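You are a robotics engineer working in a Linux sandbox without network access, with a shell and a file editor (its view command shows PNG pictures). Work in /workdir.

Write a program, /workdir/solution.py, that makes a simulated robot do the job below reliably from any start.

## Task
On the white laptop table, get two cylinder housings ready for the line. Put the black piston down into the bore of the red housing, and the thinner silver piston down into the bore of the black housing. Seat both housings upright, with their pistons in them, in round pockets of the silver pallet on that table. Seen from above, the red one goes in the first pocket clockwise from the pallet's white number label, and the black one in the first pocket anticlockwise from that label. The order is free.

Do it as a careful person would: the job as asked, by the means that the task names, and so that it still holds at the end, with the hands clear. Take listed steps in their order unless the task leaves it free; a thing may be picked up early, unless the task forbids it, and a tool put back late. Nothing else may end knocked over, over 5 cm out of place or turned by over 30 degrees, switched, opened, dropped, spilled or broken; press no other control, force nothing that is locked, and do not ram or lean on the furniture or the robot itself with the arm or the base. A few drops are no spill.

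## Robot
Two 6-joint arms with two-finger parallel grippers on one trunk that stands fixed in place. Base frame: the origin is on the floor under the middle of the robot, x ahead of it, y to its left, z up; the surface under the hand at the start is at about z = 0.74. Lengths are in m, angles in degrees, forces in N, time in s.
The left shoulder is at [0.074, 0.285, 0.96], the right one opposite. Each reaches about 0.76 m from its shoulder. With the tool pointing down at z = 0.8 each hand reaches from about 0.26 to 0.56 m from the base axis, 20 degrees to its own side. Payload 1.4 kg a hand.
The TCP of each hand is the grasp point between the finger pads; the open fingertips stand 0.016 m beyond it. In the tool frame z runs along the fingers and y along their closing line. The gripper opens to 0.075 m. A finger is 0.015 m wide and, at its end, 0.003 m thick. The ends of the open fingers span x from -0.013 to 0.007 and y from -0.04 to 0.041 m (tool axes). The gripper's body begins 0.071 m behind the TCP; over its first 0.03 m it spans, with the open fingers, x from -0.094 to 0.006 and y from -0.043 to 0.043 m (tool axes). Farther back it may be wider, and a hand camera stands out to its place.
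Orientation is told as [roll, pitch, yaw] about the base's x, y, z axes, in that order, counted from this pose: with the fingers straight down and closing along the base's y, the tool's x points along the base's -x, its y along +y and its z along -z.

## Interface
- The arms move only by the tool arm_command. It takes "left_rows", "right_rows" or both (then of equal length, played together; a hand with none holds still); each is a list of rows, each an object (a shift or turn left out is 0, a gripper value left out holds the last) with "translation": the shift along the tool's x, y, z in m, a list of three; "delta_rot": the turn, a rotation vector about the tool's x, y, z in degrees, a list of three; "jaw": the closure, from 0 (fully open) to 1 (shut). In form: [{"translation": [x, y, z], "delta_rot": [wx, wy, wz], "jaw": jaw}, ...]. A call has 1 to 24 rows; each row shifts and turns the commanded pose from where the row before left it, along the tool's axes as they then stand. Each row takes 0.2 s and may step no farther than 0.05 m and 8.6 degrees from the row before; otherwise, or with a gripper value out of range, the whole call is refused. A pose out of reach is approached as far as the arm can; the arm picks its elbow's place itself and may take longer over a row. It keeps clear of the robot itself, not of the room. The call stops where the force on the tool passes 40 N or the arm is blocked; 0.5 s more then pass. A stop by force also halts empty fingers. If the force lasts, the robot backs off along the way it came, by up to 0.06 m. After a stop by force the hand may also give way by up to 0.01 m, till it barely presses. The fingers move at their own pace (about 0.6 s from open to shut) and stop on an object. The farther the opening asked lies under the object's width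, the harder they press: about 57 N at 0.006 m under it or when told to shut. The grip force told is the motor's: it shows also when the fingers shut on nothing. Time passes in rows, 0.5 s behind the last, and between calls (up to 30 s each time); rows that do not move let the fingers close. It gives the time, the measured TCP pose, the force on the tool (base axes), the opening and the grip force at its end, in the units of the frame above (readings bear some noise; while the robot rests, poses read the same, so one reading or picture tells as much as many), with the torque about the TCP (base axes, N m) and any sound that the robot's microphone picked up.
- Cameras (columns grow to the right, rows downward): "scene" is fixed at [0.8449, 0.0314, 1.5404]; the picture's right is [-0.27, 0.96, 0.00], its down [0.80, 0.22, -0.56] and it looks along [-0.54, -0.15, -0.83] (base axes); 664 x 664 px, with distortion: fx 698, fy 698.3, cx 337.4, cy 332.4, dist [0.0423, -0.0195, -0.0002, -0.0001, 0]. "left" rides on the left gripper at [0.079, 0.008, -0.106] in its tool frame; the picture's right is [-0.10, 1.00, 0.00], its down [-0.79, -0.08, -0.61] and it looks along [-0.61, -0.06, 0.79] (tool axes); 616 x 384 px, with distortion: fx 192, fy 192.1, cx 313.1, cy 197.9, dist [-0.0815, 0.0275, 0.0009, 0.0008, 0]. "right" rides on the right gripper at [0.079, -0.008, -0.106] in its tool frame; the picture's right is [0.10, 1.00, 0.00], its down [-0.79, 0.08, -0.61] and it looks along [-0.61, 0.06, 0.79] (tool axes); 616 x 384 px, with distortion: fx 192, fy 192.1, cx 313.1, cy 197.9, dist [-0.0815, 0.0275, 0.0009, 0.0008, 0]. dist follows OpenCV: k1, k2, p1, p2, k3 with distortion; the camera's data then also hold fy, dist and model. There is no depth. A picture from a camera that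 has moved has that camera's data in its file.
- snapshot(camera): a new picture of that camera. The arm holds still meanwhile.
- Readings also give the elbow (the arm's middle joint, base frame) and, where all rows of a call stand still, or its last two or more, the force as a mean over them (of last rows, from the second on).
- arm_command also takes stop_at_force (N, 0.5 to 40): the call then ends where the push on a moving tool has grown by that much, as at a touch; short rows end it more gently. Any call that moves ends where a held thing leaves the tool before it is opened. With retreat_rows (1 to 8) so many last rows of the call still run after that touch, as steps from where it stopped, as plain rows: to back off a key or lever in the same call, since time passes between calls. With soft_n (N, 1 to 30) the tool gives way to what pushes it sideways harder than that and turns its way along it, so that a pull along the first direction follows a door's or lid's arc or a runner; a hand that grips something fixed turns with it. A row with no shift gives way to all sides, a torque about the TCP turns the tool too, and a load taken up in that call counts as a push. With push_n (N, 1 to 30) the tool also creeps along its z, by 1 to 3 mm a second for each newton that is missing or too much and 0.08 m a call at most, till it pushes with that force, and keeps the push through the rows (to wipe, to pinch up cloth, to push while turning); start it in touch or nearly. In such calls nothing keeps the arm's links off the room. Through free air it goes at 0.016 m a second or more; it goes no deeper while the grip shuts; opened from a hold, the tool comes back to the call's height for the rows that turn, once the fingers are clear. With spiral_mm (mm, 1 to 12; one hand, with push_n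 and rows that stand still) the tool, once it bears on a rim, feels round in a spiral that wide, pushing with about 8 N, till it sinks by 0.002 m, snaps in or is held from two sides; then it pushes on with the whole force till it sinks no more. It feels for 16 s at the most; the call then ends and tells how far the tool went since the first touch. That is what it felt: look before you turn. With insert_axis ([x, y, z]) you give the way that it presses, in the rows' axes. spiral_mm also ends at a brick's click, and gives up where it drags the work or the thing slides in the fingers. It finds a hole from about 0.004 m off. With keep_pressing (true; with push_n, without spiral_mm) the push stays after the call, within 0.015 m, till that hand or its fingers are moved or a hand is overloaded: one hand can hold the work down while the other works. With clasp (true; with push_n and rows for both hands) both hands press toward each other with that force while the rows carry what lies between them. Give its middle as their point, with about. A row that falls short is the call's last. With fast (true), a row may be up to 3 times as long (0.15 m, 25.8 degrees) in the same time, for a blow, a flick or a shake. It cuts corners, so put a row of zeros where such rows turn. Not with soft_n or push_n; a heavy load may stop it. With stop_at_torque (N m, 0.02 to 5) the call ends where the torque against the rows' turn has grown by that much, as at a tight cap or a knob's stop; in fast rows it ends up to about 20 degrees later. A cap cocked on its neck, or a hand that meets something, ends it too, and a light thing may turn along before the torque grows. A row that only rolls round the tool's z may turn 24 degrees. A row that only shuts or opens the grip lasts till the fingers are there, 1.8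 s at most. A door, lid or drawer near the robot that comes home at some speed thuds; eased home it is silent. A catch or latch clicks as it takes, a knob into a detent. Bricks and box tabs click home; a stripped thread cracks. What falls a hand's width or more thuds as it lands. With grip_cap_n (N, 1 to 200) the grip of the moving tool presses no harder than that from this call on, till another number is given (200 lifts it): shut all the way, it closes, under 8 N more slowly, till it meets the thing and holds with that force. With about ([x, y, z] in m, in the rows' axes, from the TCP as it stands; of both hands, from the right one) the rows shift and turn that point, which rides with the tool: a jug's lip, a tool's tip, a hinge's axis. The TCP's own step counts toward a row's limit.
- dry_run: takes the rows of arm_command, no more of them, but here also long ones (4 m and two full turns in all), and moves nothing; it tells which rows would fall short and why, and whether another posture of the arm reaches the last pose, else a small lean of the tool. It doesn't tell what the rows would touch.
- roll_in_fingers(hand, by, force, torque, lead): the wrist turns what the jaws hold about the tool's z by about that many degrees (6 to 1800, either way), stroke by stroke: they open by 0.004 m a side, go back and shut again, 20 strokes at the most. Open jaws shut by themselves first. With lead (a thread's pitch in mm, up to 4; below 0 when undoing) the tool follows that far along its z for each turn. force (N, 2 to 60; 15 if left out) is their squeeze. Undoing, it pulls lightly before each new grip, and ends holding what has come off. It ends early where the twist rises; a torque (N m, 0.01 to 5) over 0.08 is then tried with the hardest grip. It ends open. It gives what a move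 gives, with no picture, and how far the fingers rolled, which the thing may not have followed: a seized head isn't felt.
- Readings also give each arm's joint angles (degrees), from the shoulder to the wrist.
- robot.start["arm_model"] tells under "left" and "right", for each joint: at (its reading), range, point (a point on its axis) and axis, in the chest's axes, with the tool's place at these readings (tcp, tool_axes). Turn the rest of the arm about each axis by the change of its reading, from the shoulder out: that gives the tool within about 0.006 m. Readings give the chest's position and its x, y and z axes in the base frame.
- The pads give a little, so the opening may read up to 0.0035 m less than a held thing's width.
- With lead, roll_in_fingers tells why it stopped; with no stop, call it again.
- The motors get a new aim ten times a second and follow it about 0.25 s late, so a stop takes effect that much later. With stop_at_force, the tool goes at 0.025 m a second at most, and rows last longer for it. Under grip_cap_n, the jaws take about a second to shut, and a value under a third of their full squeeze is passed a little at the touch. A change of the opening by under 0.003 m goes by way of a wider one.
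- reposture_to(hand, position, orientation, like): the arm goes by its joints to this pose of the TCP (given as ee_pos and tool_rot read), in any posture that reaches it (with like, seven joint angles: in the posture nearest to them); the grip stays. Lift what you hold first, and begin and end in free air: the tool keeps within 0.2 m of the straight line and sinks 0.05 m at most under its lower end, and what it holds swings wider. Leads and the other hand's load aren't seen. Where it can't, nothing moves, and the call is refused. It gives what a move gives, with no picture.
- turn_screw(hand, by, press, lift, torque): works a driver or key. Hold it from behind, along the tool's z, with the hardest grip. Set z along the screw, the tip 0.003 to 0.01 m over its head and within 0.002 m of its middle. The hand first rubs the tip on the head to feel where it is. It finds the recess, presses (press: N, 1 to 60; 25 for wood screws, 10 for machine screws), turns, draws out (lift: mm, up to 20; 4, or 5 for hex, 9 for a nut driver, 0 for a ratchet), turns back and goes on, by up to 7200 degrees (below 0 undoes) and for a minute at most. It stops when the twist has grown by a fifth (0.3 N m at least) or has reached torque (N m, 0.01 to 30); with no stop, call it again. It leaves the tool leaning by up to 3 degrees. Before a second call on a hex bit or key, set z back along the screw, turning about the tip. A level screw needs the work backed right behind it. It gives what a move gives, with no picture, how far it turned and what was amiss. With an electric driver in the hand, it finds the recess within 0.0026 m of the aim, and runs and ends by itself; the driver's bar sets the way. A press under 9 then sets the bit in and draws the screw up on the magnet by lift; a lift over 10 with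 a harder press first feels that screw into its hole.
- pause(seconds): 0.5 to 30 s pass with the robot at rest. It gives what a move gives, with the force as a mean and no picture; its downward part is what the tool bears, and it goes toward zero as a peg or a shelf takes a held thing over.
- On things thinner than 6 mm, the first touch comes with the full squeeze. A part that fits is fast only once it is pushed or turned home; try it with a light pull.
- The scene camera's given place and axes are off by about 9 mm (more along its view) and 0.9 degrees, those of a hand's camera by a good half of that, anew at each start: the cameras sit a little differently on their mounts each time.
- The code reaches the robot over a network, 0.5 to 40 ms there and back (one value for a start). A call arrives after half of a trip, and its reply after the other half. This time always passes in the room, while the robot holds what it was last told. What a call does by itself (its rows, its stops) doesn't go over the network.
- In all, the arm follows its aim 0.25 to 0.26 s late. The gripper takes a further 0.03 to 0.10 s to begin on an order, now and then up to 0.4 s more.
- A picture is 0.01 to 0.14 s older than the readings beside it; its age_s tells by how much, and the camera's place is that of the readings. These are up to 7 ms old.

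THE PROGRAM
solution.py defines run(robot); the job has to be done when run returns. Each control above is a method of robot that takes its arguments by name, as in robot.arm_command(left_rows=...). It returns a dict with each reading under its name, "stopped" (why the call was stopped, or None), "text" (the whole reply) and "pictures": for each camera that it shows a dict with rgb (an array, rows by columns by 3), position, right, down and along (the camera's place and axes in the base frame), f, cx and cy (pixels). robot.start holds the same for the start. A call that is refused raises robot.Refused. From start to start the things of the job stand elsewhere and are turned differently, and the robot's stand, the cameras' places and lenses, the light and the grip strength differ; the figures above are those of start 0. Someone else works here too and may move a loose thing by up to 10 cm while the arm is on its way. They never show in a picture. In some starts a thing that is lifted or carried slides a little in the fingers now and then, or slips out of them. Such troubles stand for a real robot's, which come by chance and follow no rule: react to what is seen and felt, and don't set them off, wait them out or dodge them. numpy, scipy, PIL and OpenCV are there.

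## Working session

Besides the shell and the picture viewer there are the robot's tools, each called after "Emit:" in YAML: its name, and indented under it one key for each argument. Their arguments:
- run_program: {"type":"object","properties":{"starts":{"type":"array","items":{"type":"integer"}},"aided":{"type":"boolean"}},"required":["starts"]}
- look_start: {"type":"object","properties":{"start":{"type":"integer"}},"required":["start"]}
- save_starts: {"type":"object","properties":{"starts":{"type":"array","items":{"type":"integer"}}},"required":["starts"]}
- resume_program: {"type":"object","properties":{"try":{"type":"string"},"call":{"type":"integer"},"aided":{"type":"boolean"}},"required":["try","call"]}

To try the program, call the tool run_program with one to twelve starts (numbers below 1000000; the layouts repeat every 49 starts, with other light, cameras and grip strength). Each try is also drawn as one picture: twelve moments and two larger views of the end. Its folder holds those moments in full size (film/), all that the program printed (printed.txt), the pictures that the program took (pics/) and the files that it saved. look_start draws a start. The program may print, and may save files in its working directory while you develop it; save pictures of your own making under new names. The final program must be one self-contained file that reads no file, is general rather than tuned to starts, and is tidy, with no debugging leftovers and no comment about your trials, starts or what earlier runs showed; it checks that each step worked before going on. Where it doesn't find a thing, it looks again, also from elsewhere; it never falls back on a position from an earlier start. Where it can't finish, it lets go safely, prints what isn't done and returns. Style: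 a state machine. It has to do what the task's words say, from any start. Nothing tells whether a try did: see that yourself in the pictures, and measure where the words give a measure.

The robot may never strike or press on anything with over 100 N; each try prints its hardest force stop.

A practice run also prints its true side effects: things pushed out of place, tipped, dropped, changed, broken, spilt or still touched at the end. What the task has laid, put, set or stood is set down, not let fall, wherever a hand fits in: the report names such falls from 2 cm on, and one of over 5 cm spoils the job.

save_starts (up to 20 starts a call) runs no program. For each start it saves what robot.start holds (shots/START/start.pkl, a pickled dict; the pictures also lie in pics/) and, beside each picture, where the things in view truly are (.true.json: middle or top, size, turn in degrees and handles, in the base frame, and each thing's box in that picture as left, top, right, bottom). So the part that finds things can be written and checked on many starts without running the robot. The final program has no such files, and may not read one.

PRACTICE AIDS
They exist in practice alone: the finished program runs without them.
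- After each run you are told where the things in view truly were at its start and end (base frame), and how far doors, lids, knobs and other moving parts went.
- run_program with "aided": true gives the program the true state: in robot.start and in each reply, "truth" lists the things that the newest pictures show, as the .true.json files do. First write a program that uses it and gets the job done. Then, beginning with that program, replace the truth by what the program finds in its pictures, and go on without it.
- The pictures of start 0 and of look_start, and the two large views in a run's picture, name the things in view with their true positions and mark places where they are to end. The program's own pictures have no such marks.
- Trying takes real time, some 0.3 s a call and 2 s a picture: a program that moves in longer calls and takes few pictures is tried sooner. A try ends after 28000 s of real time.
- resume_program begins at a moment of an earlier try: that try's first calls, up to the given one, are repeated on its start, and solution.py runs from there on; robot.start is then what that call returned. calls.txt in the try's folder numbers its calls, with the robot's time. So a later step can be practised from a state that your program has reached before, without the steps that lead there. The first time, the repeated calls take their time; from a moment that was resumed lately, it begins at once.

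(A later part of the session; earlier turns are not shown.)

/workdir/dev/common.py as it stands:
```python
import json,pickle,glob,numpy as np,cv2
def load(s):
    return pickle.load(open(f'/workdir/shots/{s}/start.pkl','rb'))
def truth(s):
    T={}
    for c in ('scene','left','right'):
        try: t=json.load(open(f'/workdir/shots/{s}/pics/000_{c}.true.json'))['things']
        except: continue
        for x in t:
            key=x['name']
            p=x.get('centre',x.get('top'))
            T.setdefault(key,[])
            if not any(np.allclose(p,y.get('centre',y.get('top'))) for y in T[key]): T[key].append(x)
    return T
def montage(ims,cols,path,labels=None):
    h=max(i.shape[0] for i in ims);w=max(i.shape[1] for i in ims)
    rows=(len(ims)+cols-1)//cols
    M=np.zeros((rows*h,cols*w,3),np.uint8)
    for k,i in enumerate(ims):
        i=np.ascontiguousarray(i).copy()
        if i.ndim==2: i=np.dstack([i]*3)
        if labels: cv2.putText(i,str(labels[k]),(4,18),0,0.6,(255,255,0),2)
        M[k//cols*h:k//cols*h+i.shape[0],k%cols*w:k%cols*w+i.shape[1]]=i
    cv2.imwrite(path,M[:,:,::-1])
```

View /workdir/pics/a.png

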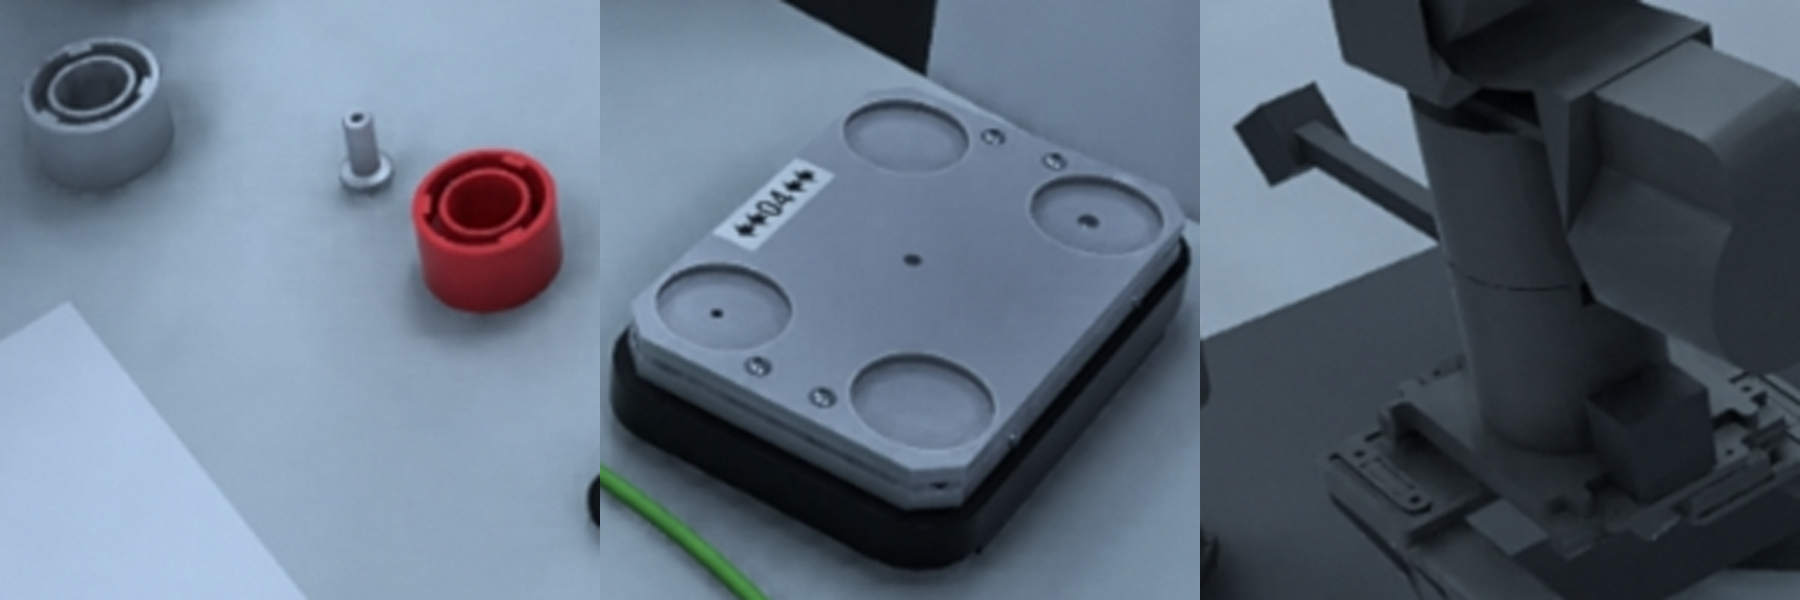

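```bash
cd /workdir
cat > solution.py <<'E'
import numpy as np, pickle
from scipy.spatial.transform import Rotation as Rot
np.set_printoptions(precision=4,suppress=True,linewidth=200)
R0=np.diag([-1.,1,-1])
def rot_of(rpy): return Rot.from_euler('xyz',rpy,degrees=True).as_matrix()@R0
LOG=[]
def run(robot):
    st={'r':robot.start}
    def rec(tag,r):
        st['r']=r; LOG.append((tag,r))
        print(tag,'t',r['time_s'],r['right_ee_pos'],r['right_tool_rot'],'F',r['right_contact_force'],'q',r['right_joint angles'],r['stopped'],list(r['pictures']))
    rec('start',robot.start)
    r=robot.arm_command(right_rows=[{}]); print(r['text']); print(r.keys()); rec('zero',r)
    rec('zero',robot.arm_command(right_rows=[{}]))
    cp=np.array(robot.start['right_ee_pos']); cR=rot_of(robot.start['right_tool_rot'])
    def go(p,R,tag,**kw):
        nonlocal cp,cR
        p=np.array(p,float)
        w=Rot.from_matrix(cR.T@R).as_rotvec(degrees=True)
        n=int(max(1,np.ceil(np.linalg.norm(p-cp)/0.03),np.ceil(np.linalg.norm(w)/8)))
        rows=[]
        for i in range(n):
            Ri=cR@Rot.from_rotvec(w*i/n,degrees=True).as_matrix()
            rows.append({'translation':(Ri.T@(p-cp)/n).tolist(),'delta_rot':(w/n).tolist()})
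        cp,cR=p,R
        r=robot.arm_command(right_rows=rows,**kw); rec(tag,r)
        print('   err mm',(np.array(r['right_ee_pos'])-cp)*1000,'deg',Rot.from_matrix(rot_of(r['right_tool_rot'])@cR.T).as_rotvec(degrees=True))
    D=rot_of([0,0,0])
    go([0.49,-0.28,0.87],D,'above')
    go([0.49,-0.28,0.81],D,'low')
    for d in ([1,0,0],[1,0,0],[1,0,0],[1,0,0],[-1,0,0],[-1,0,0],[-1,0,0],[-1,0,0],[-1,0,0],[-1,0,0],[0,1,0],[0,1,0],[0,1,0],[0,1,0],[0,-1,0],[0,-1,0],[0,-1,0],[0,-1,0],[0,0,2],[0,0,2],[0,0,2],[0,0,2],[0,0,2],[0,0,-2],[0,0,-2],[0,0,-2],[0,0,-2]):
        go(cp+np.array(d)*0.001,D,'step %s'%d)
    r=robot.snapshot(camera='right'); print(r['text']); rec('snap',r)
    r=robot.pause(seconds=2); rec('pause',r)
    go([0.49,-0.28,0.87],D,'up')
    go([0.37,-0.04,0.88],rot_of([0,0,40]),'pal')
    go([0.37,-0.04,0.82],rot_of([0,0,40]),'pal')
    print(robot.dry_run(right_rows=[{'translation':[-0.4,0,0]}]))
    pickle.dump(LOG,open('log.pkl','wb'))
E
```

```text
(no output)
```

Emit:
run_program:
  starts: [0]
  aided: true

```text
start 0: the program crashed; ended at 25 s after 32 calls; force stops 0; side effects: none; picture: runs/005_start0/film.png
truly, at the start (base frame, m): large piston middle [0.654, -0.234, 0.752], turned -20.0 degrees; housing red top [0.497, -0.279, 0.743], turned -120.0 degrees; small piston middle [0.449, -0.339, 0.752], turned -133.0 degrees; housing black top [0.462, -0.214, 0.743], turned -99.0 degrees; large-bore housing middle [0.497, -0.279, 0.752], turned -130.0 degrees; fourth pocket of pallet 04 top [0.367, -0.044, 0.777], turned -20.0 degrees; small-bore housing middle [0.462, -0.214, 0.752], turned -5.0 degrees; second pocket of pallet 04 top [0.405, 0.061, 0.777], turned -20.0 degrees; carrier pallet middle [0.354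, 0.021, 0.76], turned -20.0 degrees; network plug tab middle [0.308, -0.285, 0.765], turned to -0.0 degrees (shut 0.0, open 18.0); network plug middle [0.309, -0.285, 0.754], turned -137.0 degrees; laptop middle [0.192, -0.448, 0.752], turned -137.0 degrees; network lead middle [0.479, -0.116, 0.745]; large-bore housing middle [0.481, -0.41, 0.752], turned 135.0 degrees; laptop lid middle [0.323, -0.588, 0.869], turned to 125.1 degrees (shut 0.0, open 135.0)
truly, at the end (base frame, m): large piston middle [0.654, -0.234, 0.752], turned -20.0 degrees; housing red top [0.497, -0.279, 0.743], turned -120.0 degrees; small piston middle [0.449, -0.339, 0.752], turned -133.0 degrees; housing black top [0.462, -0.214, 0.743], turned -99.0 degrees; large-bore housing middle [0.497, -0.279, 0.752], turned -130.0 degrees; fourth pocket of pallet 04 top [0.367, -0.044, 0.777], turned -20.0 degrees; small-bore housing middle [0.462, -0.214, 0.752], turned -5.0 degrees; second pocket of pallet 04 top [0.405, 0.061, 0.777], turned -20.0 degrees; large-bore housing middle [0.481, -0.41, 0.752], turned 135.0 degrees; network lead middle [0.479, -0.116, 0.745]; network plug tab middle [0.308, -0.285, 0.765], turned to -0.0 degrees (shut 0.0, open 18.0); network plug middle [0.309, -0.285, 0.754], turned -137.0 degrees; carrier pallet middle [0.354, 0.021, 0.76], turned -20.0 degrees; paper sheet middle [0.721, -0.371, 0.74]; laptop middle [0.192, -0.448, 0.752], turned -137.0 degrees; laptop lid middle [0.323, -0.588, 0.869], turned to 125.1 degrees (shut 0.0, open 135.0)
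truly, parts that move: network plug tab turns from 0 (shut) to 18 (open) degrees: -0 at the start, -0 to -0 on the way, -0 at the end; laptop lid turns from 0 (shut) to 135 (open) degrees: 125.1 at the start, 125.1 to 125.1 on the way, 125.1 at the end
0, 66.9, 60.5, 90.0, 2.9] None []
   err mm [-1.9  2.  -3.7] deg [ 0.0018  0.7    -0.3   ]
step [0, 0, 2] t 19.2 [0.4858, -0.2781, 0.8066] [0.0, 0.8, -0.3] F [2.5, -0.1, -1.7] q [2.7, 53.4, 0.0, 66.9, 60.6, 90.0, 2.9] None []
   err mm [-2.2  1.9 -5.4] deg [ 0.0021  0.8    -0.3   ]
step [0, 0, 2] t 19.9 [0.4848, -0.2781, 0.8067] [0.0, 1.0, -0.3] F [2.1, 0.5, -2.8] q [2.7, 53.4, 0.0, 66.8, 60.9, 90.0, 2.9] None []
   err mm [-3.2  1.9 -7.3] deg [ 0.0026  1.     -0.3   ]
step [0, 0, 2] t 20.6 [0.4846, -0.2781, 0.8072] [0.0, 1.2, -0.3] F [0.1, 0.3, -1.7] q [2.6, 53.4, 0.0, 66.7, 61.1, 90.0, 2.9] None []
   err mm [-3.4  1.9 -8.8] deg [ 0.0031  1.2    -0.3   ]
step [0, 0, 2] t 21.4 [0.4844, -0.2781, 0.8092] [0.0, 1.2, -0.3] F [-0.2, 0.9, -1.8] q [2.6, 53.2, 0.0, 66.6, 61.4, 90.0, 2.9] None []
   err mm [-3.6  1.9 -8.8] deg [ 0.0031  1.2    -0.3   ]
step [0, 0, 2] t 22.1 [0.4841, -0.2781, 0.8109] [0.0, 1.2, -0.3] F [-0.7, 0.3, -1.4] q [2.6, 53.0, 0.0, 66.5, 61.7, 90.0, 2.9] None []
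   err mm [-3.9  1.9 -9.1] deg [ 0.0031  1.2    -0.3   ]
step [0, 0, -2] t 22.8 [0.4843, -0.2782, 0.8108] [0.0, 1.1, -0.3] F [1.3, 0.9, -1.9] q [2.6, 53.0, 0.0, 66.5, 61.6, 90.0, 2.9] None []
   err mm [-3.7  1.8 -7.2] deg [ 0.0029  1.1    -0.3   ]
step [0, 0, -2] t 23.6 [0.4846, -0.2782, 0.8107] [0.0, 1.0, -0.3] F [2.0, -0.1, -1.1] q [2.6, 53.0, 0.0, 66.5, 61.5, 90.0, 2.9] None []
   err mm [-3.4  1.8 -5.3] deg [ 0.0026  1.     -0.3   ]
step [0, 0, -2] t 24.3 [0.4859, -0.2781, 0.8105] [0.0, 0.8, -0.3] F [1.8, 0.1, -0.1] q [2.7, 53.0, 0.0, 66.5, 61.2, 90.0, 2.9] None []
   err mm [-2.1  1.9 -3.5] deg [ 0.0021  0.8    -0.3   ]
step [0, 0, -2] t 25.0 [0.4867, -0.2783, 0.8104] [0.0, 0.5, -0.3] F [7.9, 1.3, -0.4] q [2.6, 53.0, 0.0, 66.6, 61.0, 90.0, 2.9] None []
   err mm [-1.3  1.7 -1.6] deg [ 0.0013  0.5    -0.3   ]
taken
Traceback (most recent call last):
  File "solution.py", line 33, in run
    r=robot.snapshot(camera='right'); print(r['text']); rec('snap',r)
                                                        ~~~^^^^^^^^^^
  File "solution.py", line 11, in rec
    print(tag,'t',r['time_s'],r['right_ee_pos'],r['right_tool_rot'],'F',r['right_contact_force'],'q',r['right_joint angles'],r['stopped'],list(r['pictures']))
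                  ~^^^^^^^^^^
KeyError: 'time_s'
```

```bash
cd /workdir; ls -R runs/005_start0 | head -30; head -c 6500 runs/005_start0/printed.txt; head -5 runs/005_start0/calls.txt
```

```text
runs/005_start0:
calls.txt
film
film.png
pics
printed.txt
solution.py

runs/005_start0/film:
00_0s.png
01_0s.png
02_5s.png
03_5s.png
04_10s.png
05_10s.png
06_15s.png
07_15s.png
08_21s.png
09_21s.png
10_25s.png
11_25s.png

runs/005_start0/pics:
000_left.json
000_left.png
000_right.json
000_right.png
000_scene.json
000_scene.png
036_right.json
start t 0.0 [0.2965, -0.2591, 1.0089] [0.4, 0.1, 0.0] F [-0.6, -0.3, 0.4] q [8.0, 2.8, 0.0, 95.2, 82.1, 89.6, 8.1] None ['scene', 'right', 'left']
time_s: 1.3
left_ee_pos: [0.2707, 0.0256, 0.9797]
left_tool_rot: [-0.5, 0.1, -0.3]
left_contact_force: [0.3, -0.3, 0.9]
left_mean force: [-0.04, 0.06, -0.19]
left_wrist_torque: [0.01, 0.0, 0.01]
left_width: 0.0753
left_grip_force: 0.1
left_joint angles: [47.0, 22.7, 0.0, 77.4, 79.6, 89.5, 46.7]
left_elbow: [0.1443, 0.2109, 1.2059]
right_ee_pos: [0.2965, -0.2592, 1.0089]
right_tool_rot: [0.4, 0.1, -0.1]
right_contact_force: [0.1, -0.9, 0.3]
right_mean force: [0.26, 0.03, 0.1]
right_wrist_torque: [0.03, -0.02, 0.01]
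right_width: 0.0747
right_grip_force: 0.1
right_joint angles: [8.0, 2.8, 0.0, 95.2, 82.1, 89.6, 8.1]
right_elbow: [0.0967, -0.2966, 1.2244]
right joints allow a turn about the tool's z of: [110.0, -130.0]
chest position: [-0.0002, -0.0001, 0.96]
chest axes: [[1.0, 0.0, 0.0], [0.0, 1.0, 0.0], [0.0, 0.0, 1.0]]
dict_keys(['stopped', 'text', 'time_s', 'left_ee_pos', 'left_tool_rot', 'left_contact_force', 'left_mean force', 'left_wrist_torque', 'left_width', 'left_grip_force', 'left_joint angles', 'left_elbow', 'right_ee_pos', 'right_tool_rot', 'right_contact_force', 'right_mean force', 'right_wrist_torque', 'right_width', 'right_grip_force', 'right_joint angles', 'right_elbow', "right joints allow a turn about the tool's z of", 'chest position', 'chest axes', 'truth', 'pictures'])
zero t 1.3 [0.2965, -0.2592, 1.0089] [0.4, 0.1, -0.1] F [0.1, -0.9, 0.3] q [8.0, 2.8, 0.0, 95.2, 82.1, 89.6, 8.1] None []
zero t 2.0 [0.2965, -0.2592, 1.0089] [0.4, 0.1, -0.1] F [0.3, -0.4, -0.3] q [8.0, 2.8, 0.0, 95.2, 82.1, 89.6, 8.1] None []
above t 4.1 [0.4893, -0.2768, 0.873] [0.0, -0.3, -0.2] F [-10.7, 0.2, -0.9] q [2.8, 49.6, 0.0, 58.1, 72.0, 90.0, 3.0] None []
   err mm [-0.7  3.2  3. ] deg [-0.0005 -0.3    -0.2   ]
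low t 5.0 [0.4933, -0.2766, 0.8156] [0.1, -0.7, -0.2] F [-0.2, 0.2, 2.0] q [2.8, 52.9, 0.0, 65.3, 61.1, 90.0, 3.0] None []
   err mm [3.3 3.4 5.6] deg [ 0.0988 -0.7002 -0.1994]
step [1, 0, 0] t 5.8 [0.4932, -0.2766, 0.8156] [0.1, -0.7, -0.3] F [-1.1, -0.2, 1.4] q [2.8, 52.9, 0.0, 65.3, 61.2, 90.0, 3.0] None []
   err mm [2.2 3.4 5.6] deg [ 0.0982 -0.7003 -0.2994]
step [1, 0, 0] t 6.5 [0.4926, -0.277, 0.8138] [0.1, -0.4, -0.2] F [-10.9, 0.3, 0.3] q [2.7, 53.2, 0.0, 65.2, 61.2, 90.0, 3.0] None []
   err mm [0.6 3.  3.8] deg [ 0.0993 -0.4002 -0.1997]
step [1, 0, 0] t 7.2 [0.4927, -0.277, 0.8137] [0.1, -0.4, -0.3] F [-5.8, -0.5, 0.2] q [2.7, 53.2, 0.0, 65.2, 61.2, 90.0, 3.0] None []
   err mm [-0.3  3.   3.7] deg [ 0.099  -0.4003 -0.2996]
step [1, 0, 0] t 8.0 [0.4945, -0.2772, 0.8138] [0.1, -0.5, -0.3] F [-7.4, -0.4, 0.6] q [2.7, 53.6, 0.0, 64.4, 61.5, 90.0, 3.0] None []
   err mm [0.5 2.8 3.8] deg [ 0.0987 -0.5003 -0.2996]
step [-1, 0, 0] t 8.7 [0.4947, -0.2772, 0.8139] [0.1, -0.5, -0.3] F [-1.3, 0.5, 0.5] q [2.7, 53.6, 0.0, 64.4, 61.5, 90.0, 3.0] None []
   err mm [1.7 2.8 3.9] deg [ 0.0987 -0.5003 -0.2996]
step [-1, 0, 0] t 9.4 [0.4945, -0.2773, 0.8138] [0.1, -0.5, -0.3] F [0.4, 1.5, 0.5] q [2.7, 53.6, 0.0, 64.5, 61.4, 90.0, 3.0] None []
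   err mm [2.5 2.7 3.8] deg [ 0.0987 -0.5003 -0.2996]
step [-1, 0, 0] t 10.2 [0.4922, -0.2773, 0.8121] [0.0, -0.2, -0.3] F [4.4, 0.9, -0.6] q [2.7, 53.5, 0.0, 65.1, 61.2, 90.0, 3.0] None []
   err mm [1.2 2.7 2.1] deg [-0.0005 -0.2    -0.3   ]
step [-1, 0, 0] t 10.9 [0.4901, -0.2773, 0.8099] [0.0, 0.2, -0.3] F [2.6, 0.5, -0.1] q [2.7, 53.5, 0.0, 65.7, 61.0, 90.0, 3.0] None []
   err mm [ 0.1  2.7 -0.1] deg [ 0.0005  0.2    -0.3   ]
step [-1, 0, 0] t 11.6 [0.4897, -0.2773, 0.8095] [0.0, 0.2, -0.3] F [3.4, 0.4, -0.1] q [2.7, 53.5, 0.0, 65.8, 60.9, 90.0, 3.0] None []
   err mm [ 0.7  2.7 -0.5] deg [ 0.0005  0.2    -0.3   ]
step [-1, 0, 0] t 12.4 [0.487, -0.2776, 0.8072] [0.0, 0.6, -0.3] F [4.1, 0.4, -1.6] q [2.7, 53.4, 0.0, 66.5, 60.7, 90.0, 3.0] None []
   err mm [-1.   2.4 -2.8] deg [ 0.0016  0.6    -0.3   ]
step [0, 1, 0] t 13.1 [0.487, -0.2775, 0.8072] [0.0, 0.7, -0.3] F [3.2, 0.8, 0.0] q [2.7, 53.4, 0.0, 66.5, 60.7, 90.0, 3.0] None []
   err mm [-1.   1.5 -2.8] deg [ 0.0018  0.7    -0.3   ]
step [0, 1, 0] t 13.8 [0.487, -0.2771, 0.8072] [0.0, 0.6, -0.2] F [4.3, 0.1, -0.2] q [2.7, 53.4, 0.0, 66.6, 60.7, 90.0, 3.0] None []
   err mm [-1.   0.9 -2.8] deg [ 0.001  0.6   -0.2  ]
step [0, 1, 0] t 14.6 [0.4865, -0.2766, 0.8071] [0.0, 0.7, -0.2] F [4.5, 0.6, 0.4] q [2.8, 53.4, 0.0, 66.6, 60.6, 90.0, 3.0] None []
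   err mm [-1.5  0.4 -2.9] deg [ 0.0012  0.7    -0.2   ]
step [0, 1, 0] t 15.3 [0.4861, -0.2762, 0.8066] [0.0, 0.7, -0.1] F [5.0, 1.0, -0.8] q [2.9, 53.4, 0.0, 66.8, 60.6, 90.0, 3.0] None []
   err mm [-1.9 -0.2 -3.4] deg [ 0.0006  0.7    -0.1   ]
step [0, -1, 0] t 16.2 [0.486, -0.2762, 0.8059] [0.0, 0.8, -0.1] F [-3.1, -0.2, -0.8] q [2.9, 53.4, 0.0, 66.9, 60.5, 90.0, 3.0] None []
   err mm [-2.   0.8 -4.1] deg [ 0.0007  0.8    -0.1   ]
step [0, -1, 0] t 16.9 [0.4862, -0.2769, 0.8059] [0.0, 0.8, -0.2] F [1.7, -0.4, -0.7] q [2.8, 53.4, 0.0, 66.9, 60.5, 90.0, 3.0] None []
   err mm [-1.8  1.1 -4.1] deg [ 0.0014  0.8    -0.2   ]
step [0, -1, 0] t 17.7 [0.4861, -0.2777, 0.8063] [0.0, 0.7, -0.3] F [1.5, 0.5, -1.4] q [2.7, 53.4, 0.0, 66.9, 60.5, 90.0, 3.0] None []
   err mm [-1.9  1.3 -3.7] deg [ 0.0018  0.7    -0.3   ]
step [0, -1, 0] t 18.4 [0.4861, -0.278, 0.8063] [0.0, 0.7, -0.3] F [4.6, 1.2, -0.5] q [2.7, 53.4, 0.0, 66.9, 60.5, 90.0, 2.9] None []
   err mm [-1.9  2.  -3.7] deg [ 0.0018  0.7    -0.3   ]
step [0, 0, 2] t 19.2 [0.4858, -0.2781, 0.8066] [0.0, 0.8, -0.3] F [2.5, -0.1, -1.7] q [2.7, 53.4, 0.0, 66.9, 60.6, 90.0, 2.9] None []
   err mm [-2.2  1.9 -5.4] deg [ 0.0021  0.8    -0.3   ]
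step [0, 0, 2] t 19.9 [0.4848, -0.2781, 0.8067] [0.0, 1.0, -0.3] F [2.1, 0.5, -2.8] q [2.7, 53.4, 0.0, 66.8, 60.9, 90.0, 2.9] None []
   err mm [-3.2  1.9 -7.3] deg [ 0.0026  1.     -0.3   ]
step [0, 0, 2] t 20.6 [0.4846, -0.2781, 0.8072] [0.0, 1.2, -0.3] F [0.1, 0.3, -1.7] q [2.6, 53.4, 0.0, 66.7, 61.1, 90.0, 2.9] None []
   err mm [-3.4  1.9 -8.8] deg [ 0.0031  1.2    -0.3   ]
step [0, 0, 2] t 21.4 [0.4844, -0.2781, 0.8092] [0.0, 1.2, -0.3] F [-0.2, 0.9, -1.8] q [2.6, 53.2, 0.0, 66.6, 61.4, 90.0, 2.9] None []
   err mm [-3.6  1.9 -8.8] deg [ 0.0031  1.2    -0.3   ]
step [0, 0, 2] t 22.1 [0.4841, -0.2781, 0.8109] [0.0, 1.2, -0.3] F [-0.7, 0.3, -1.4] q [2.6, 53.0, 0.0, 66.5, 61.7, 90.0, 2.9] None []
   err mm [-3.9  1.9 -9.1] deg [ 0.0031  1.2    -0.3   ]
step [0, 0, -2] t 22.8 [0.4843, -0.2782, 0.8108] [0.0, 1.1 1.3 s arm_command
2 2.0 s arm_command
3 4.1 s arm_command
4 5.0 s arm_command
5 5.8 s arm_command
```

```bash
cd /workdir; cat > dev/xlib.py <<'E'
import numpy as np, pickle
from scipy.spatial.transform import Rotation as Rot
np.set_printoptions(precision=4,suppress=True,linewidth=200)
R0=np.diag([-1.,1,-1])
def rot_of(rpy): return Rot.from_euler('xyz',rpy,degrees=True).as_matrix()@R0
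def rv(v): return Rot.from_rotvec(v).as_matrix()
def lg(R): return Rot.from_matrix(R).as_rotvec()
class Kin:
    def __init__(s,m,chest=np.array([0,0,0.96])):
        s.idx=[0,1,3,4,5,6]
        s.at=np.radians(np.array(m['at'])[s.idx]); s.rng=np.radians(np.array(m['range'])[s.idx])
        s.pt=np.array(m['point'])[s.idx]+chest; s.ax=np.array(m['axis'])[s.idx]; s.ax/=np.linalg.norm(s.ax,axis=1)[:,None]
        s.tcp=np.array(m['tcp'])+chest; s.R=Rot.from_matrix(np.array(m['tool_axes']).T).as_matrix()
    def fk(s,q,jac=False):
        R=np.eye(3);t=np.zeros(3);P=[];A=[]
        for i in range(6):
            p=R@s.pt[i]+t;a=R@s.ax[i];P.append(p);A.append(a)
            Ri=rv(a*(q[i]-s.at[i])); t=Ri@(t-p)+p; R=Ri@R
        p=R@s.tcp+t
        if jac:
            A=np.array(A);return p,R@s.R,np.vstack([np.cross(A,p-np.array(P)).T,A.T])
        return p,R@s.R
    def ik(s,p,R,q):
        q=np.array(q,float)
        for _ in range(100):
            p0,R0_,J=s.fk(q,True)
            e=np.r_[p-p0,lg(R@R0_.T)]
            if np.abs(e).max()<1e-7: break
            d=np.linalg.solve(J.T@J+1e-6*np.eye(6),J.T@e); q+=d*min(1,0.2/np.abs(d).max())
        return q
    def read(s,r,h):
        q0=np.radians(np.array(r[h+'_joint angles'])[s.idx]);q=q0.copy()
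        p=np.array(r[h+'_ee_pos']);R=rot_of(r[h+'_tool_rot'])
        for _ in range(2):
            p0,R0_,J=s.fk(q,True)
            w=np.r_[[1/1e-4]*3,[1/np.radians(.1)]*3]
            A=np.vstack([J*w[:,None],np.eye(6)/np.radians(.1)])
            b=np.r_[np.r_[p-p0,lg(R@R0_.T)]*w,(q0-q)/np.radians(.1)]
            q+=np.linalg.lstsq(A,b,rcond=None)[0]
        return q
class X:
    def __init__(s,robot,h='right'):
        s.robot=robot;s.h=h;s.k=Kin(robot.start['arm_model'][h]);s.log=[]
        s.r=robot.start;s.cp=np.array(s.r[h+'_ee_pos']);s.cR=rot_of(s.r[h+'_tool_rot']);s.q=s.k.read(s.r,h);s.qc=s.k.ik(s.cp,s.cR,s.q)
        s.log.append(dict(tag='start',r=robot.start,q=s.q,qc=s.qc))
    def poses(s,PR,tag='',jaw=None,**kw):
        rows=[]
        for p,R in PR:
            rows.append({'translation':(s.cR.T@(p-s.cp)).tolist(),'delta_rot':np.degrees(lg(s.cR.T@R)).tolist()})
            if jaw is not None: rows[-1]['jaw']=jaw
            s.cp,s.cR=np.array(p),R
            s.qc=s.k.ik(s.cp,s.cR,s.qc)
        s.r=s.robot.arm_command(**{s.h+'_rows':rows},**kw); s.q=s.k.read(s.r,s.h)
        s.log.append(dict(tag=tag,r=s.r,q=s.q,qc=s.qc.copy(),cp=s.cp,cR=s.cR))
        if s.r['stopped']: print(tag,'STOPPED',s.r['stopped'])
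        return s.r
    def go(s,p,R,tag='',step=0.03,**kw):
        p=np.array(p,float);w=lg(s.cR.T@R)
        n=int(max(1,np.ceil(np.linalg.norm(p-s.cp)/step),np.ceil(np.degrees(np.linalg.norm(w))/8)))
        return s.poses([(s.cp+(p-s.cp)*i/n,s.cR@rv(w*i/n)) for i in range(1,n+1)],tag,**kw)
    def joints(s,Q,tag='',**kw): return s.poses([s.k.fk(q) for q in Q],tag,**kw)
    def goq(s,p,R,tag='',**kw):
        q1=s.k.ik(np.array(p,float),R,s.qc);n=int(max(1,np.ceil(np.abs(q1-s.qc).max()/np.radians(4))))
        Q=[s.qc+(q1-s.qc)*i/n for i in range(1,n+1)]
        for i in range(0,n,24): s.joints(Q[i:i+24],tag,**kw)
    def snap(s,tag='',cam=None):
        r=s.robot.snapshot(camera=cam or s.h); s.log.append(dict(tag=tag,r=s.r,q=s.q,qc=s.qc.copy(),snap=r)); return r
    def save(s): pickle.dump(s.log,open('log.pkl','wb'))
def tool(az,lean=0,roll=0):
    return rv([0,0,np.radians(az)])@rv([0,-np.radians(lean),0])@R0@rv([0,0,np.radians(roll)])
E
cat dev/xlib.py > solution.py; cat >> solution.py <<'E'
def run(robot):
    x=X(robot)
    def azim(p): return np.degrees(np.arctan2(p[1]+.3,p[0]-.06))
    p=[0.37,-0.04,0.90]
    x.goq(p,tool(azim(p),10),'pal'); x.snap('pal0')
    p=[0.37,-0.04,0.83]
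    x.go(p,tool(azim(p),10),'pal'); r=x.snap('pal1'); print(r.keys())
    for j in range(6):
        st=np.radians([0.1,0.1,0.15,0.15,0.15,0.2][j])
        for sg in [1]*12+[-1]*24+[1]*12:
            q=x.qc.copy();q[j]+=sg*st
            x.joints([q],'j%d'%j)
    x.snap('pal2')
    x.joints([x.qc]*3,'close',jaw=1.0); x.snap('closed')
    x.joints([x.qc]*3,'half',jaw=0.5); x.snap('half')
    x.joints([x.qc]*3,'open',jaw=0.0)
    for p in ([0.497,-0.279,0.80],[0.462,-0.214,0.80],[0.449,-0.339,0.80]):
        x.go(x.cp+[0,0,0.04],x.cR)
        x.go(np.add(p,[0,0,0.04]),tool(azim(p),10))
        x.go(p,tool(azim(p),10)); x.snap('obj')
    x.save()
E
```

```text
(no output)
```

Emit:
run_program:
  starts: [0]

```text
start 0: the program ran to its end; ended at 232 s after 310 calls; force stops 0; side effects: none; picture: runs/006_start0/film.png
truly, at the start (base frame, m): large piston middle [0.654, -0.234, 0.752], turned -20.0 degrees; housing red top [0.497, -0.279, 0.743], turned -120.0 degrees; small piston middle [0.449, -0.339, 0.752], turned -133.0 degrees; housing black top [0.462, -0.214, 0.743], turned -99.0 degrees; large-bore housing middle [0.497, -0.279, 0.752], turned -130.0 degrees; fourth pocket of pallet 04 top [0.367, -0.044, 0.777], turned -20.0 degrees; small-bore housing middle [0.462, -0.214, 0.752], turned -5.0 degrees; second pocket of pallet 04 top [0.405, 0.061, 0.777], turned -20.0 degrees; carrier pallet middle [0.354, 0.021, 0.76], turned -20.0 degrees; network plug tab middle [0.308, -0.285, 0.765], turned to -0.0 degrees (shut 0.0, open 18.0); network plug middle [0.309, -0.285, 0.754], turned -137.0 degrees; laptop middle [0.192, -0.448, 0.752], turned -137.0 degrees; network lead middle [0.479, -0.116, 0.745]; large-bore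 housing middle [0.481, -0.41, 0.752], turned 135.0 degrees; laptop lid middle [0.323, -0.588, 0.869], turned to 125.1 degrees (shut 0.0, open 135.0)
truly, at the end (base frame, m): large piston middle [0.654, -0.234, 0.752], turned -20.0 degrees; housing red top [0.497, -0.279, 0.743], turned -120.0 degrees; small piston middle [0.449, -0.339, 0.752], turned -133.0 degrees; housing black top [0.462, -0.214, 0.743], turned -99.0 degrees; large-bore housing middle [0.497, -0.279, 0.752], turned -130.0 degrees; fourth pocket of pallet 04 top [0.367, -0.044, 0.777], turned -20.0 degrees; small-bore housing middle [0.462, -0.214, 0.752], turned -5.0 degrees; second pocket of pallet 04 top [0.405, 0.061, 0.777], turned -20.0 degrees; laptop lid middle [0.323, -0.588, 0.869], turned to 125.1 degrees (shut 0.0, open 135.0); large-bore housing middle [0.481, -0.41, 0.752], turned 135.0 degrees; network plug tab middle [0.308, -0.285, 0.765], turned to -0.0 degrees (shut 0.0, open 18.0); network plug middle [0.309, -0.285, 0.754], turned -137.0 degrees; carrier pallet middle [0.354, 0.021, 0.76], turned -20.0 degrees; laptop middle [0.192, -0.448, 0.752], turned -137.0 degrees; network lead middle [0.479, -0.116, 0.745]; paper sheet middle [0.721, -0.371, 0.74]
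truly, parts that move: network plug tab turns from 0 (shut) to 18 (open) degrees: -0 at the start, -0 to -0 on the way, -0 at the end; laptop lid turns from 0 (shut) to 135 (open) degrees: 125.1 at the start, 125.1 to 125.1 on the way, 125.1 at the end; air pressure knob turns from 0 (shut) to 240 (open) degrees: 180 at the start, 180 to 180 on the way, 180 at the end
dict_keys(['stopped', 'text', 'taken', 'pictures'])
```

```bash
cd /workdir; ls runs/006_start0 runs/006_start0/pics; python3 -c "import matplotlib; print(matplotlib.__version__)"; cd dev; cat > plot.py <<'E'
import numpy as np,cv2
def plot(series,w=500,h=350,title=''):
    im=np.full((h,w,3),255,np.uint8)
    X=np.concatenate([np.asarray(s[0],float) for s in series]);Y=np.concatenate([np.asarray(s[1],float) for s in series])
    x0,x1,y0,y1=X.min(),X.max()+1e-9,Y.min(),Y.max()+1e-9
    f=lambda x,y:(int(50+(x-x0)/(x1-x0)*(w-60)),int(h-25-(y-y0)/(y1-y0)*(h-50)))
    for t in np.linspace(0,1,5):
        cv2.line(im,f(x0,y0+t*(y1-y0)),f(x1,y0+t*(y1-y0)),(220,220,220));cv2.putText(im,'%.2f'%(y0+t*(y1-y0)),(0,f(x0,y0+t*(y1-y0))[1]),0,0.4,(0,0,0))
        cv2.putText(im,'%.2f'%(x0+t*(x1-x0)),(f(x0+t*(x1-x0),y0)[0]-25,h-8),0,0.4,(0,0,0))
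    cols=[(255,0,0),(0,0,255),(0,160,0),(200,0,200),(0,180,180),(120,120,0)]
    for k,s in enumerate(series):
        P=[f(a,b) for a,b in zip(s[0],s[1])]
        if len(s)<3:
            for a,b in zip(P,P[1:]): cv2.line(im,a,b,cols[k%6],1,cv2.LINE_AA)
        for a in P: cv2.circle(im,a,2,cols[k%6],-1)
    cv2.putText(im,title,(60,14),0,0.5,(0,0,0))
    return im
E
python3 -c "
from common import *;from plot import *
L=pickle.load(open('../runs/006_start0/log.pkl','rb'))
ims=[]
for j in range(6):
    E=[e for e in L if e['tag']=='j%d'%j]
    c=np.degrees([e['qc'][j] for e in E]);q=np.degrees([e['q'][j] for e in E]);m=c.mean()
    ims.append(plot([(range(len(c)),c-m),(range(len(c)),q-m)],title='j%d'%j))
montage(ims,3,'../pics/a.png')
S=[e for e in L if 'snap' in e]
print(S[0]['snap']['taken'],S[0]['snap']['pictures'].keys(),{k:v for k,v in S[0]['snap']['pictures']['right'].items() if k!='rgb'})
montage([e['snap']['pictures']['right']['rgb'] for e in S[:6]],3,'../pics/b.png',[e['tag'] for e in S])
"
```

```text
runs/006_start0:
calls.txt
film
film.png
log.pkl
pics
printed.txt
solution.py

runs/006_start0/pics:
000_left.json
000_left.png
000_right.json
000_right.png
000_scene.json
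000_scene.png
002_right.json
002_right.png
004_right.json
004_right.png
326_right.json
326_right.png
328_right.json
328_right.png
330_right.json
330_right.png
336_right.json
336_right.png
340_right.json
340_right.png
344_right.json
344_right.png
 dict_keys(['right']) {'position': array([ 0.2913, -0.1616,  1.0313]), 'right': array([-0.5661,  0.8244,  0.0017]), 'down': array([0.5797, 0.3966, 0.7118]), 'along': array([ 0.5861,  0.4039, -0.7024]), 'f': 192.0, 'cx': 313.1, 'cy': 197.9, 'fy': 192.1, 'dist': array([-0.0815,  0.0275,  0.0009,  0.0008,  0.    ]), 'model': 'radial', 'age_s': 0.041}Traceback (most recent call last):
  File "<string>", line 1, in <module>
    import matplotlib; print(matplotlib.__version__)
    ^^^^^^^^^^^^^^^^^
ModuleNotFoundError: No module named 'matplotlib'
```

View /workdir/pics/a.png

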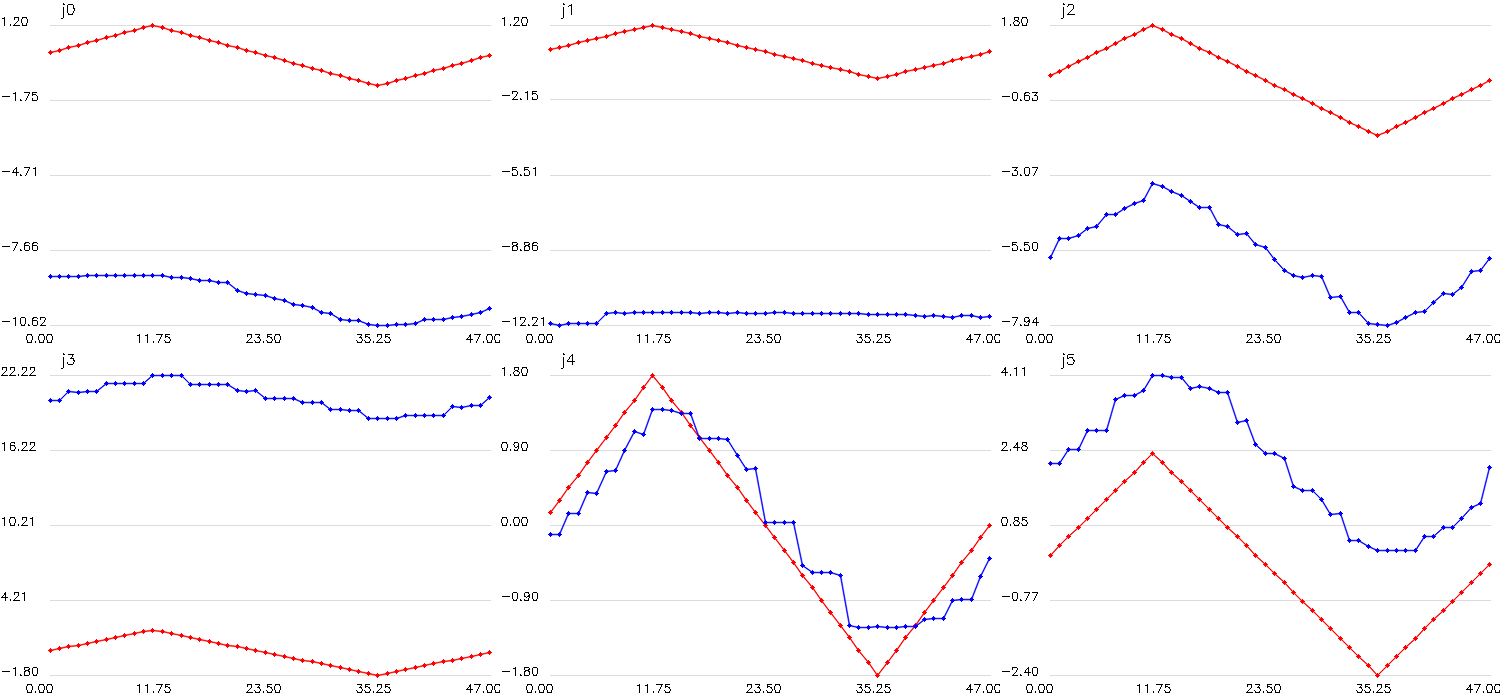

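View /workdir/pics/b.png

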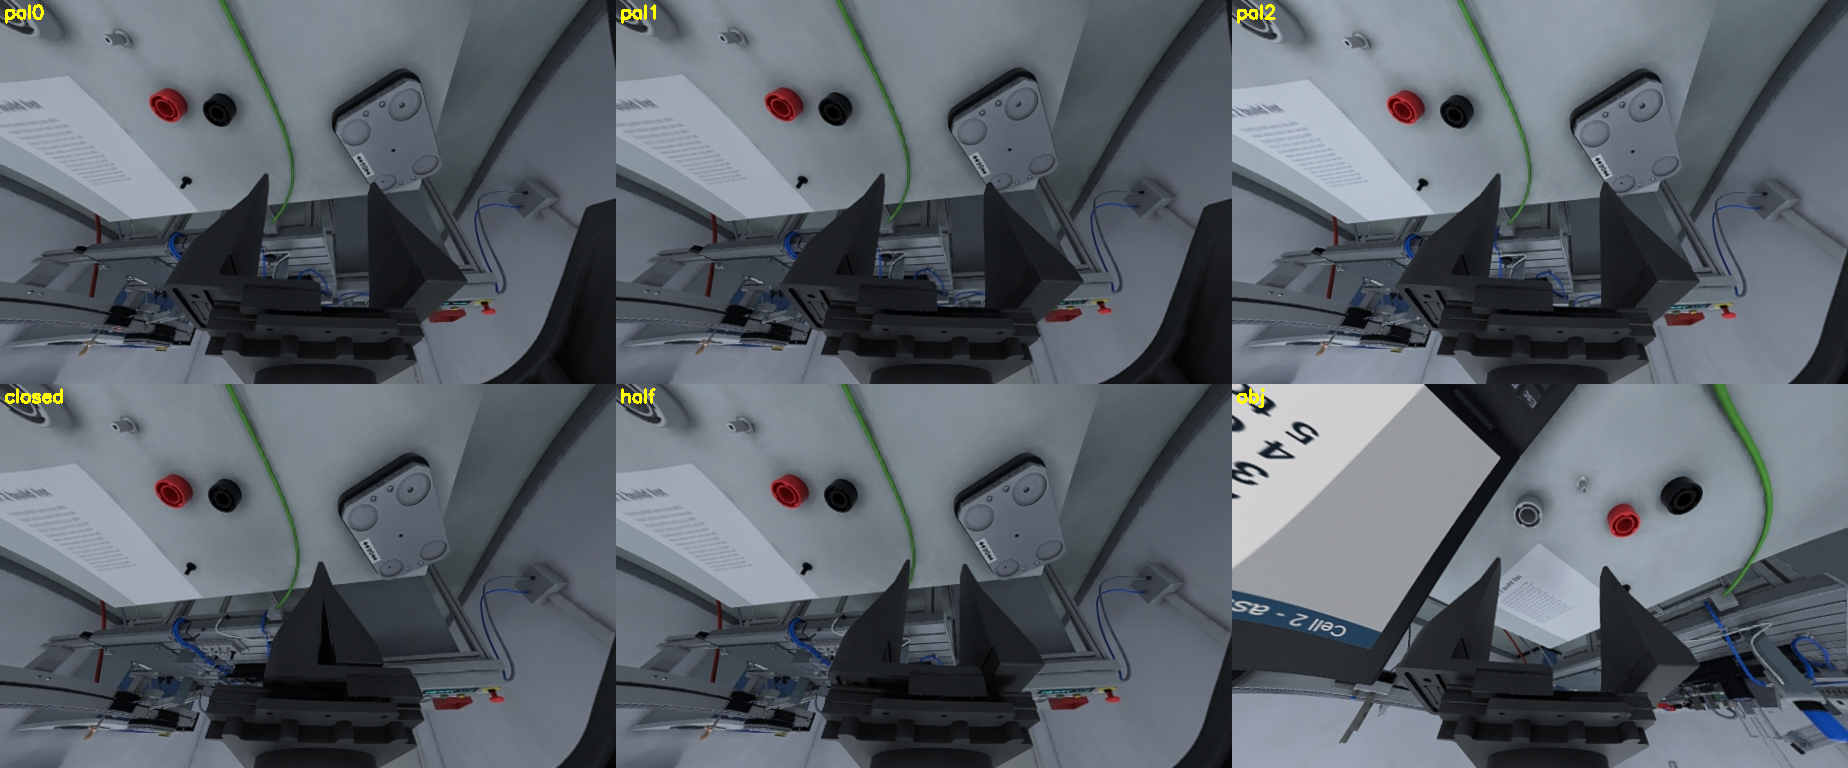

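```bash
cd /workdir/dev; ls -l --time-style=full-iso ../runs/006_start0/ ../solution.py | cut -c30-; python3 -c "
from common import *
L=pickle.load(open('../runs/006_start0/log.pkl','rb'))
for e in L[1:4:2]:
    print(e['tag'],e['cp'],[l for l in e['r']['text'].split('\n') if not l.startswith(('left_','chest'))])
"
```

```text
 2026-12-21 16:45:19.295964890 +0000 ../solution.py



160 1970-01-01 00:00:00.000000000 +0000 calls.txt
096 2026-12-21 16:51:36.591977893 +0000 film
600 1970-01-01 00:00:00.000000000 +0000 film.png
088 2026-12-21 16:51:18.171977258 +0000 log.pkl
096 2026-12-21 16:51:18.137340627 +0000 pics
 52 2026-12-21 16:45:57.283966199 +0000 printed.txt
557 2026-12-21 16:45:47.291027167 +0000 solution.py
pal [ 0.37 -0.04  0.9 ] ['time_s: 1.9', 'right_ee_pos: [0.3688, -0.1087, 0.9366]', 'right_tool_rot: [0.8, -7.5, 28.9]', 'right_contact_force: [2.4, 0.8, 1.4]', 'right_wrist_torque: [0.02, 0.07, -0.01]', 'right_width: 0.0747', 'right_grip_force: 0.1', 'right_joint angles: [31.3, 23.2, 0.0, 85.6, 63.7, 89.5, 2.4]', 'right_elbow: [0.1676, -0.2376, 1.2031]', 'right hand out of reach, approached as far as the arm can: row 6 (row 6: the arm would meet the other arm; short by 0.004 m and 1.0 degrees)', "right joints allow a turn about the tool's z of: [120.0, 0.0]"]
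pal [ 0.37 -0.04  0.83] ['time_s: 2.7', 'right_ee_pos: [0.3693, -0.1082, 0.9364]', 'right_tool_rot: [0.8, -7.6, 28.9]', 'right_contact_force: [-2.2, -2.0, 0.4]', 'right_wrist_torque: [0.03, 0.05, -0.03]', 'right_width: 0.0747', 'right_grip_force: 0.1', 'right_joint angles: [31.3, 23.3, 0.0, 85.6, 63.5, 89.5, 2.4]', 'right_elbow: [0.1664, -0.2354, 1.2015]', 'right hand out of reach, approached as far as the arm can: row 1 (row 1: the arm would meet the other arm; short by 0.022 m and 0.0 degrees)', "right joints allow a turn about the tool's z of: [120.0, 0.0]"]
```

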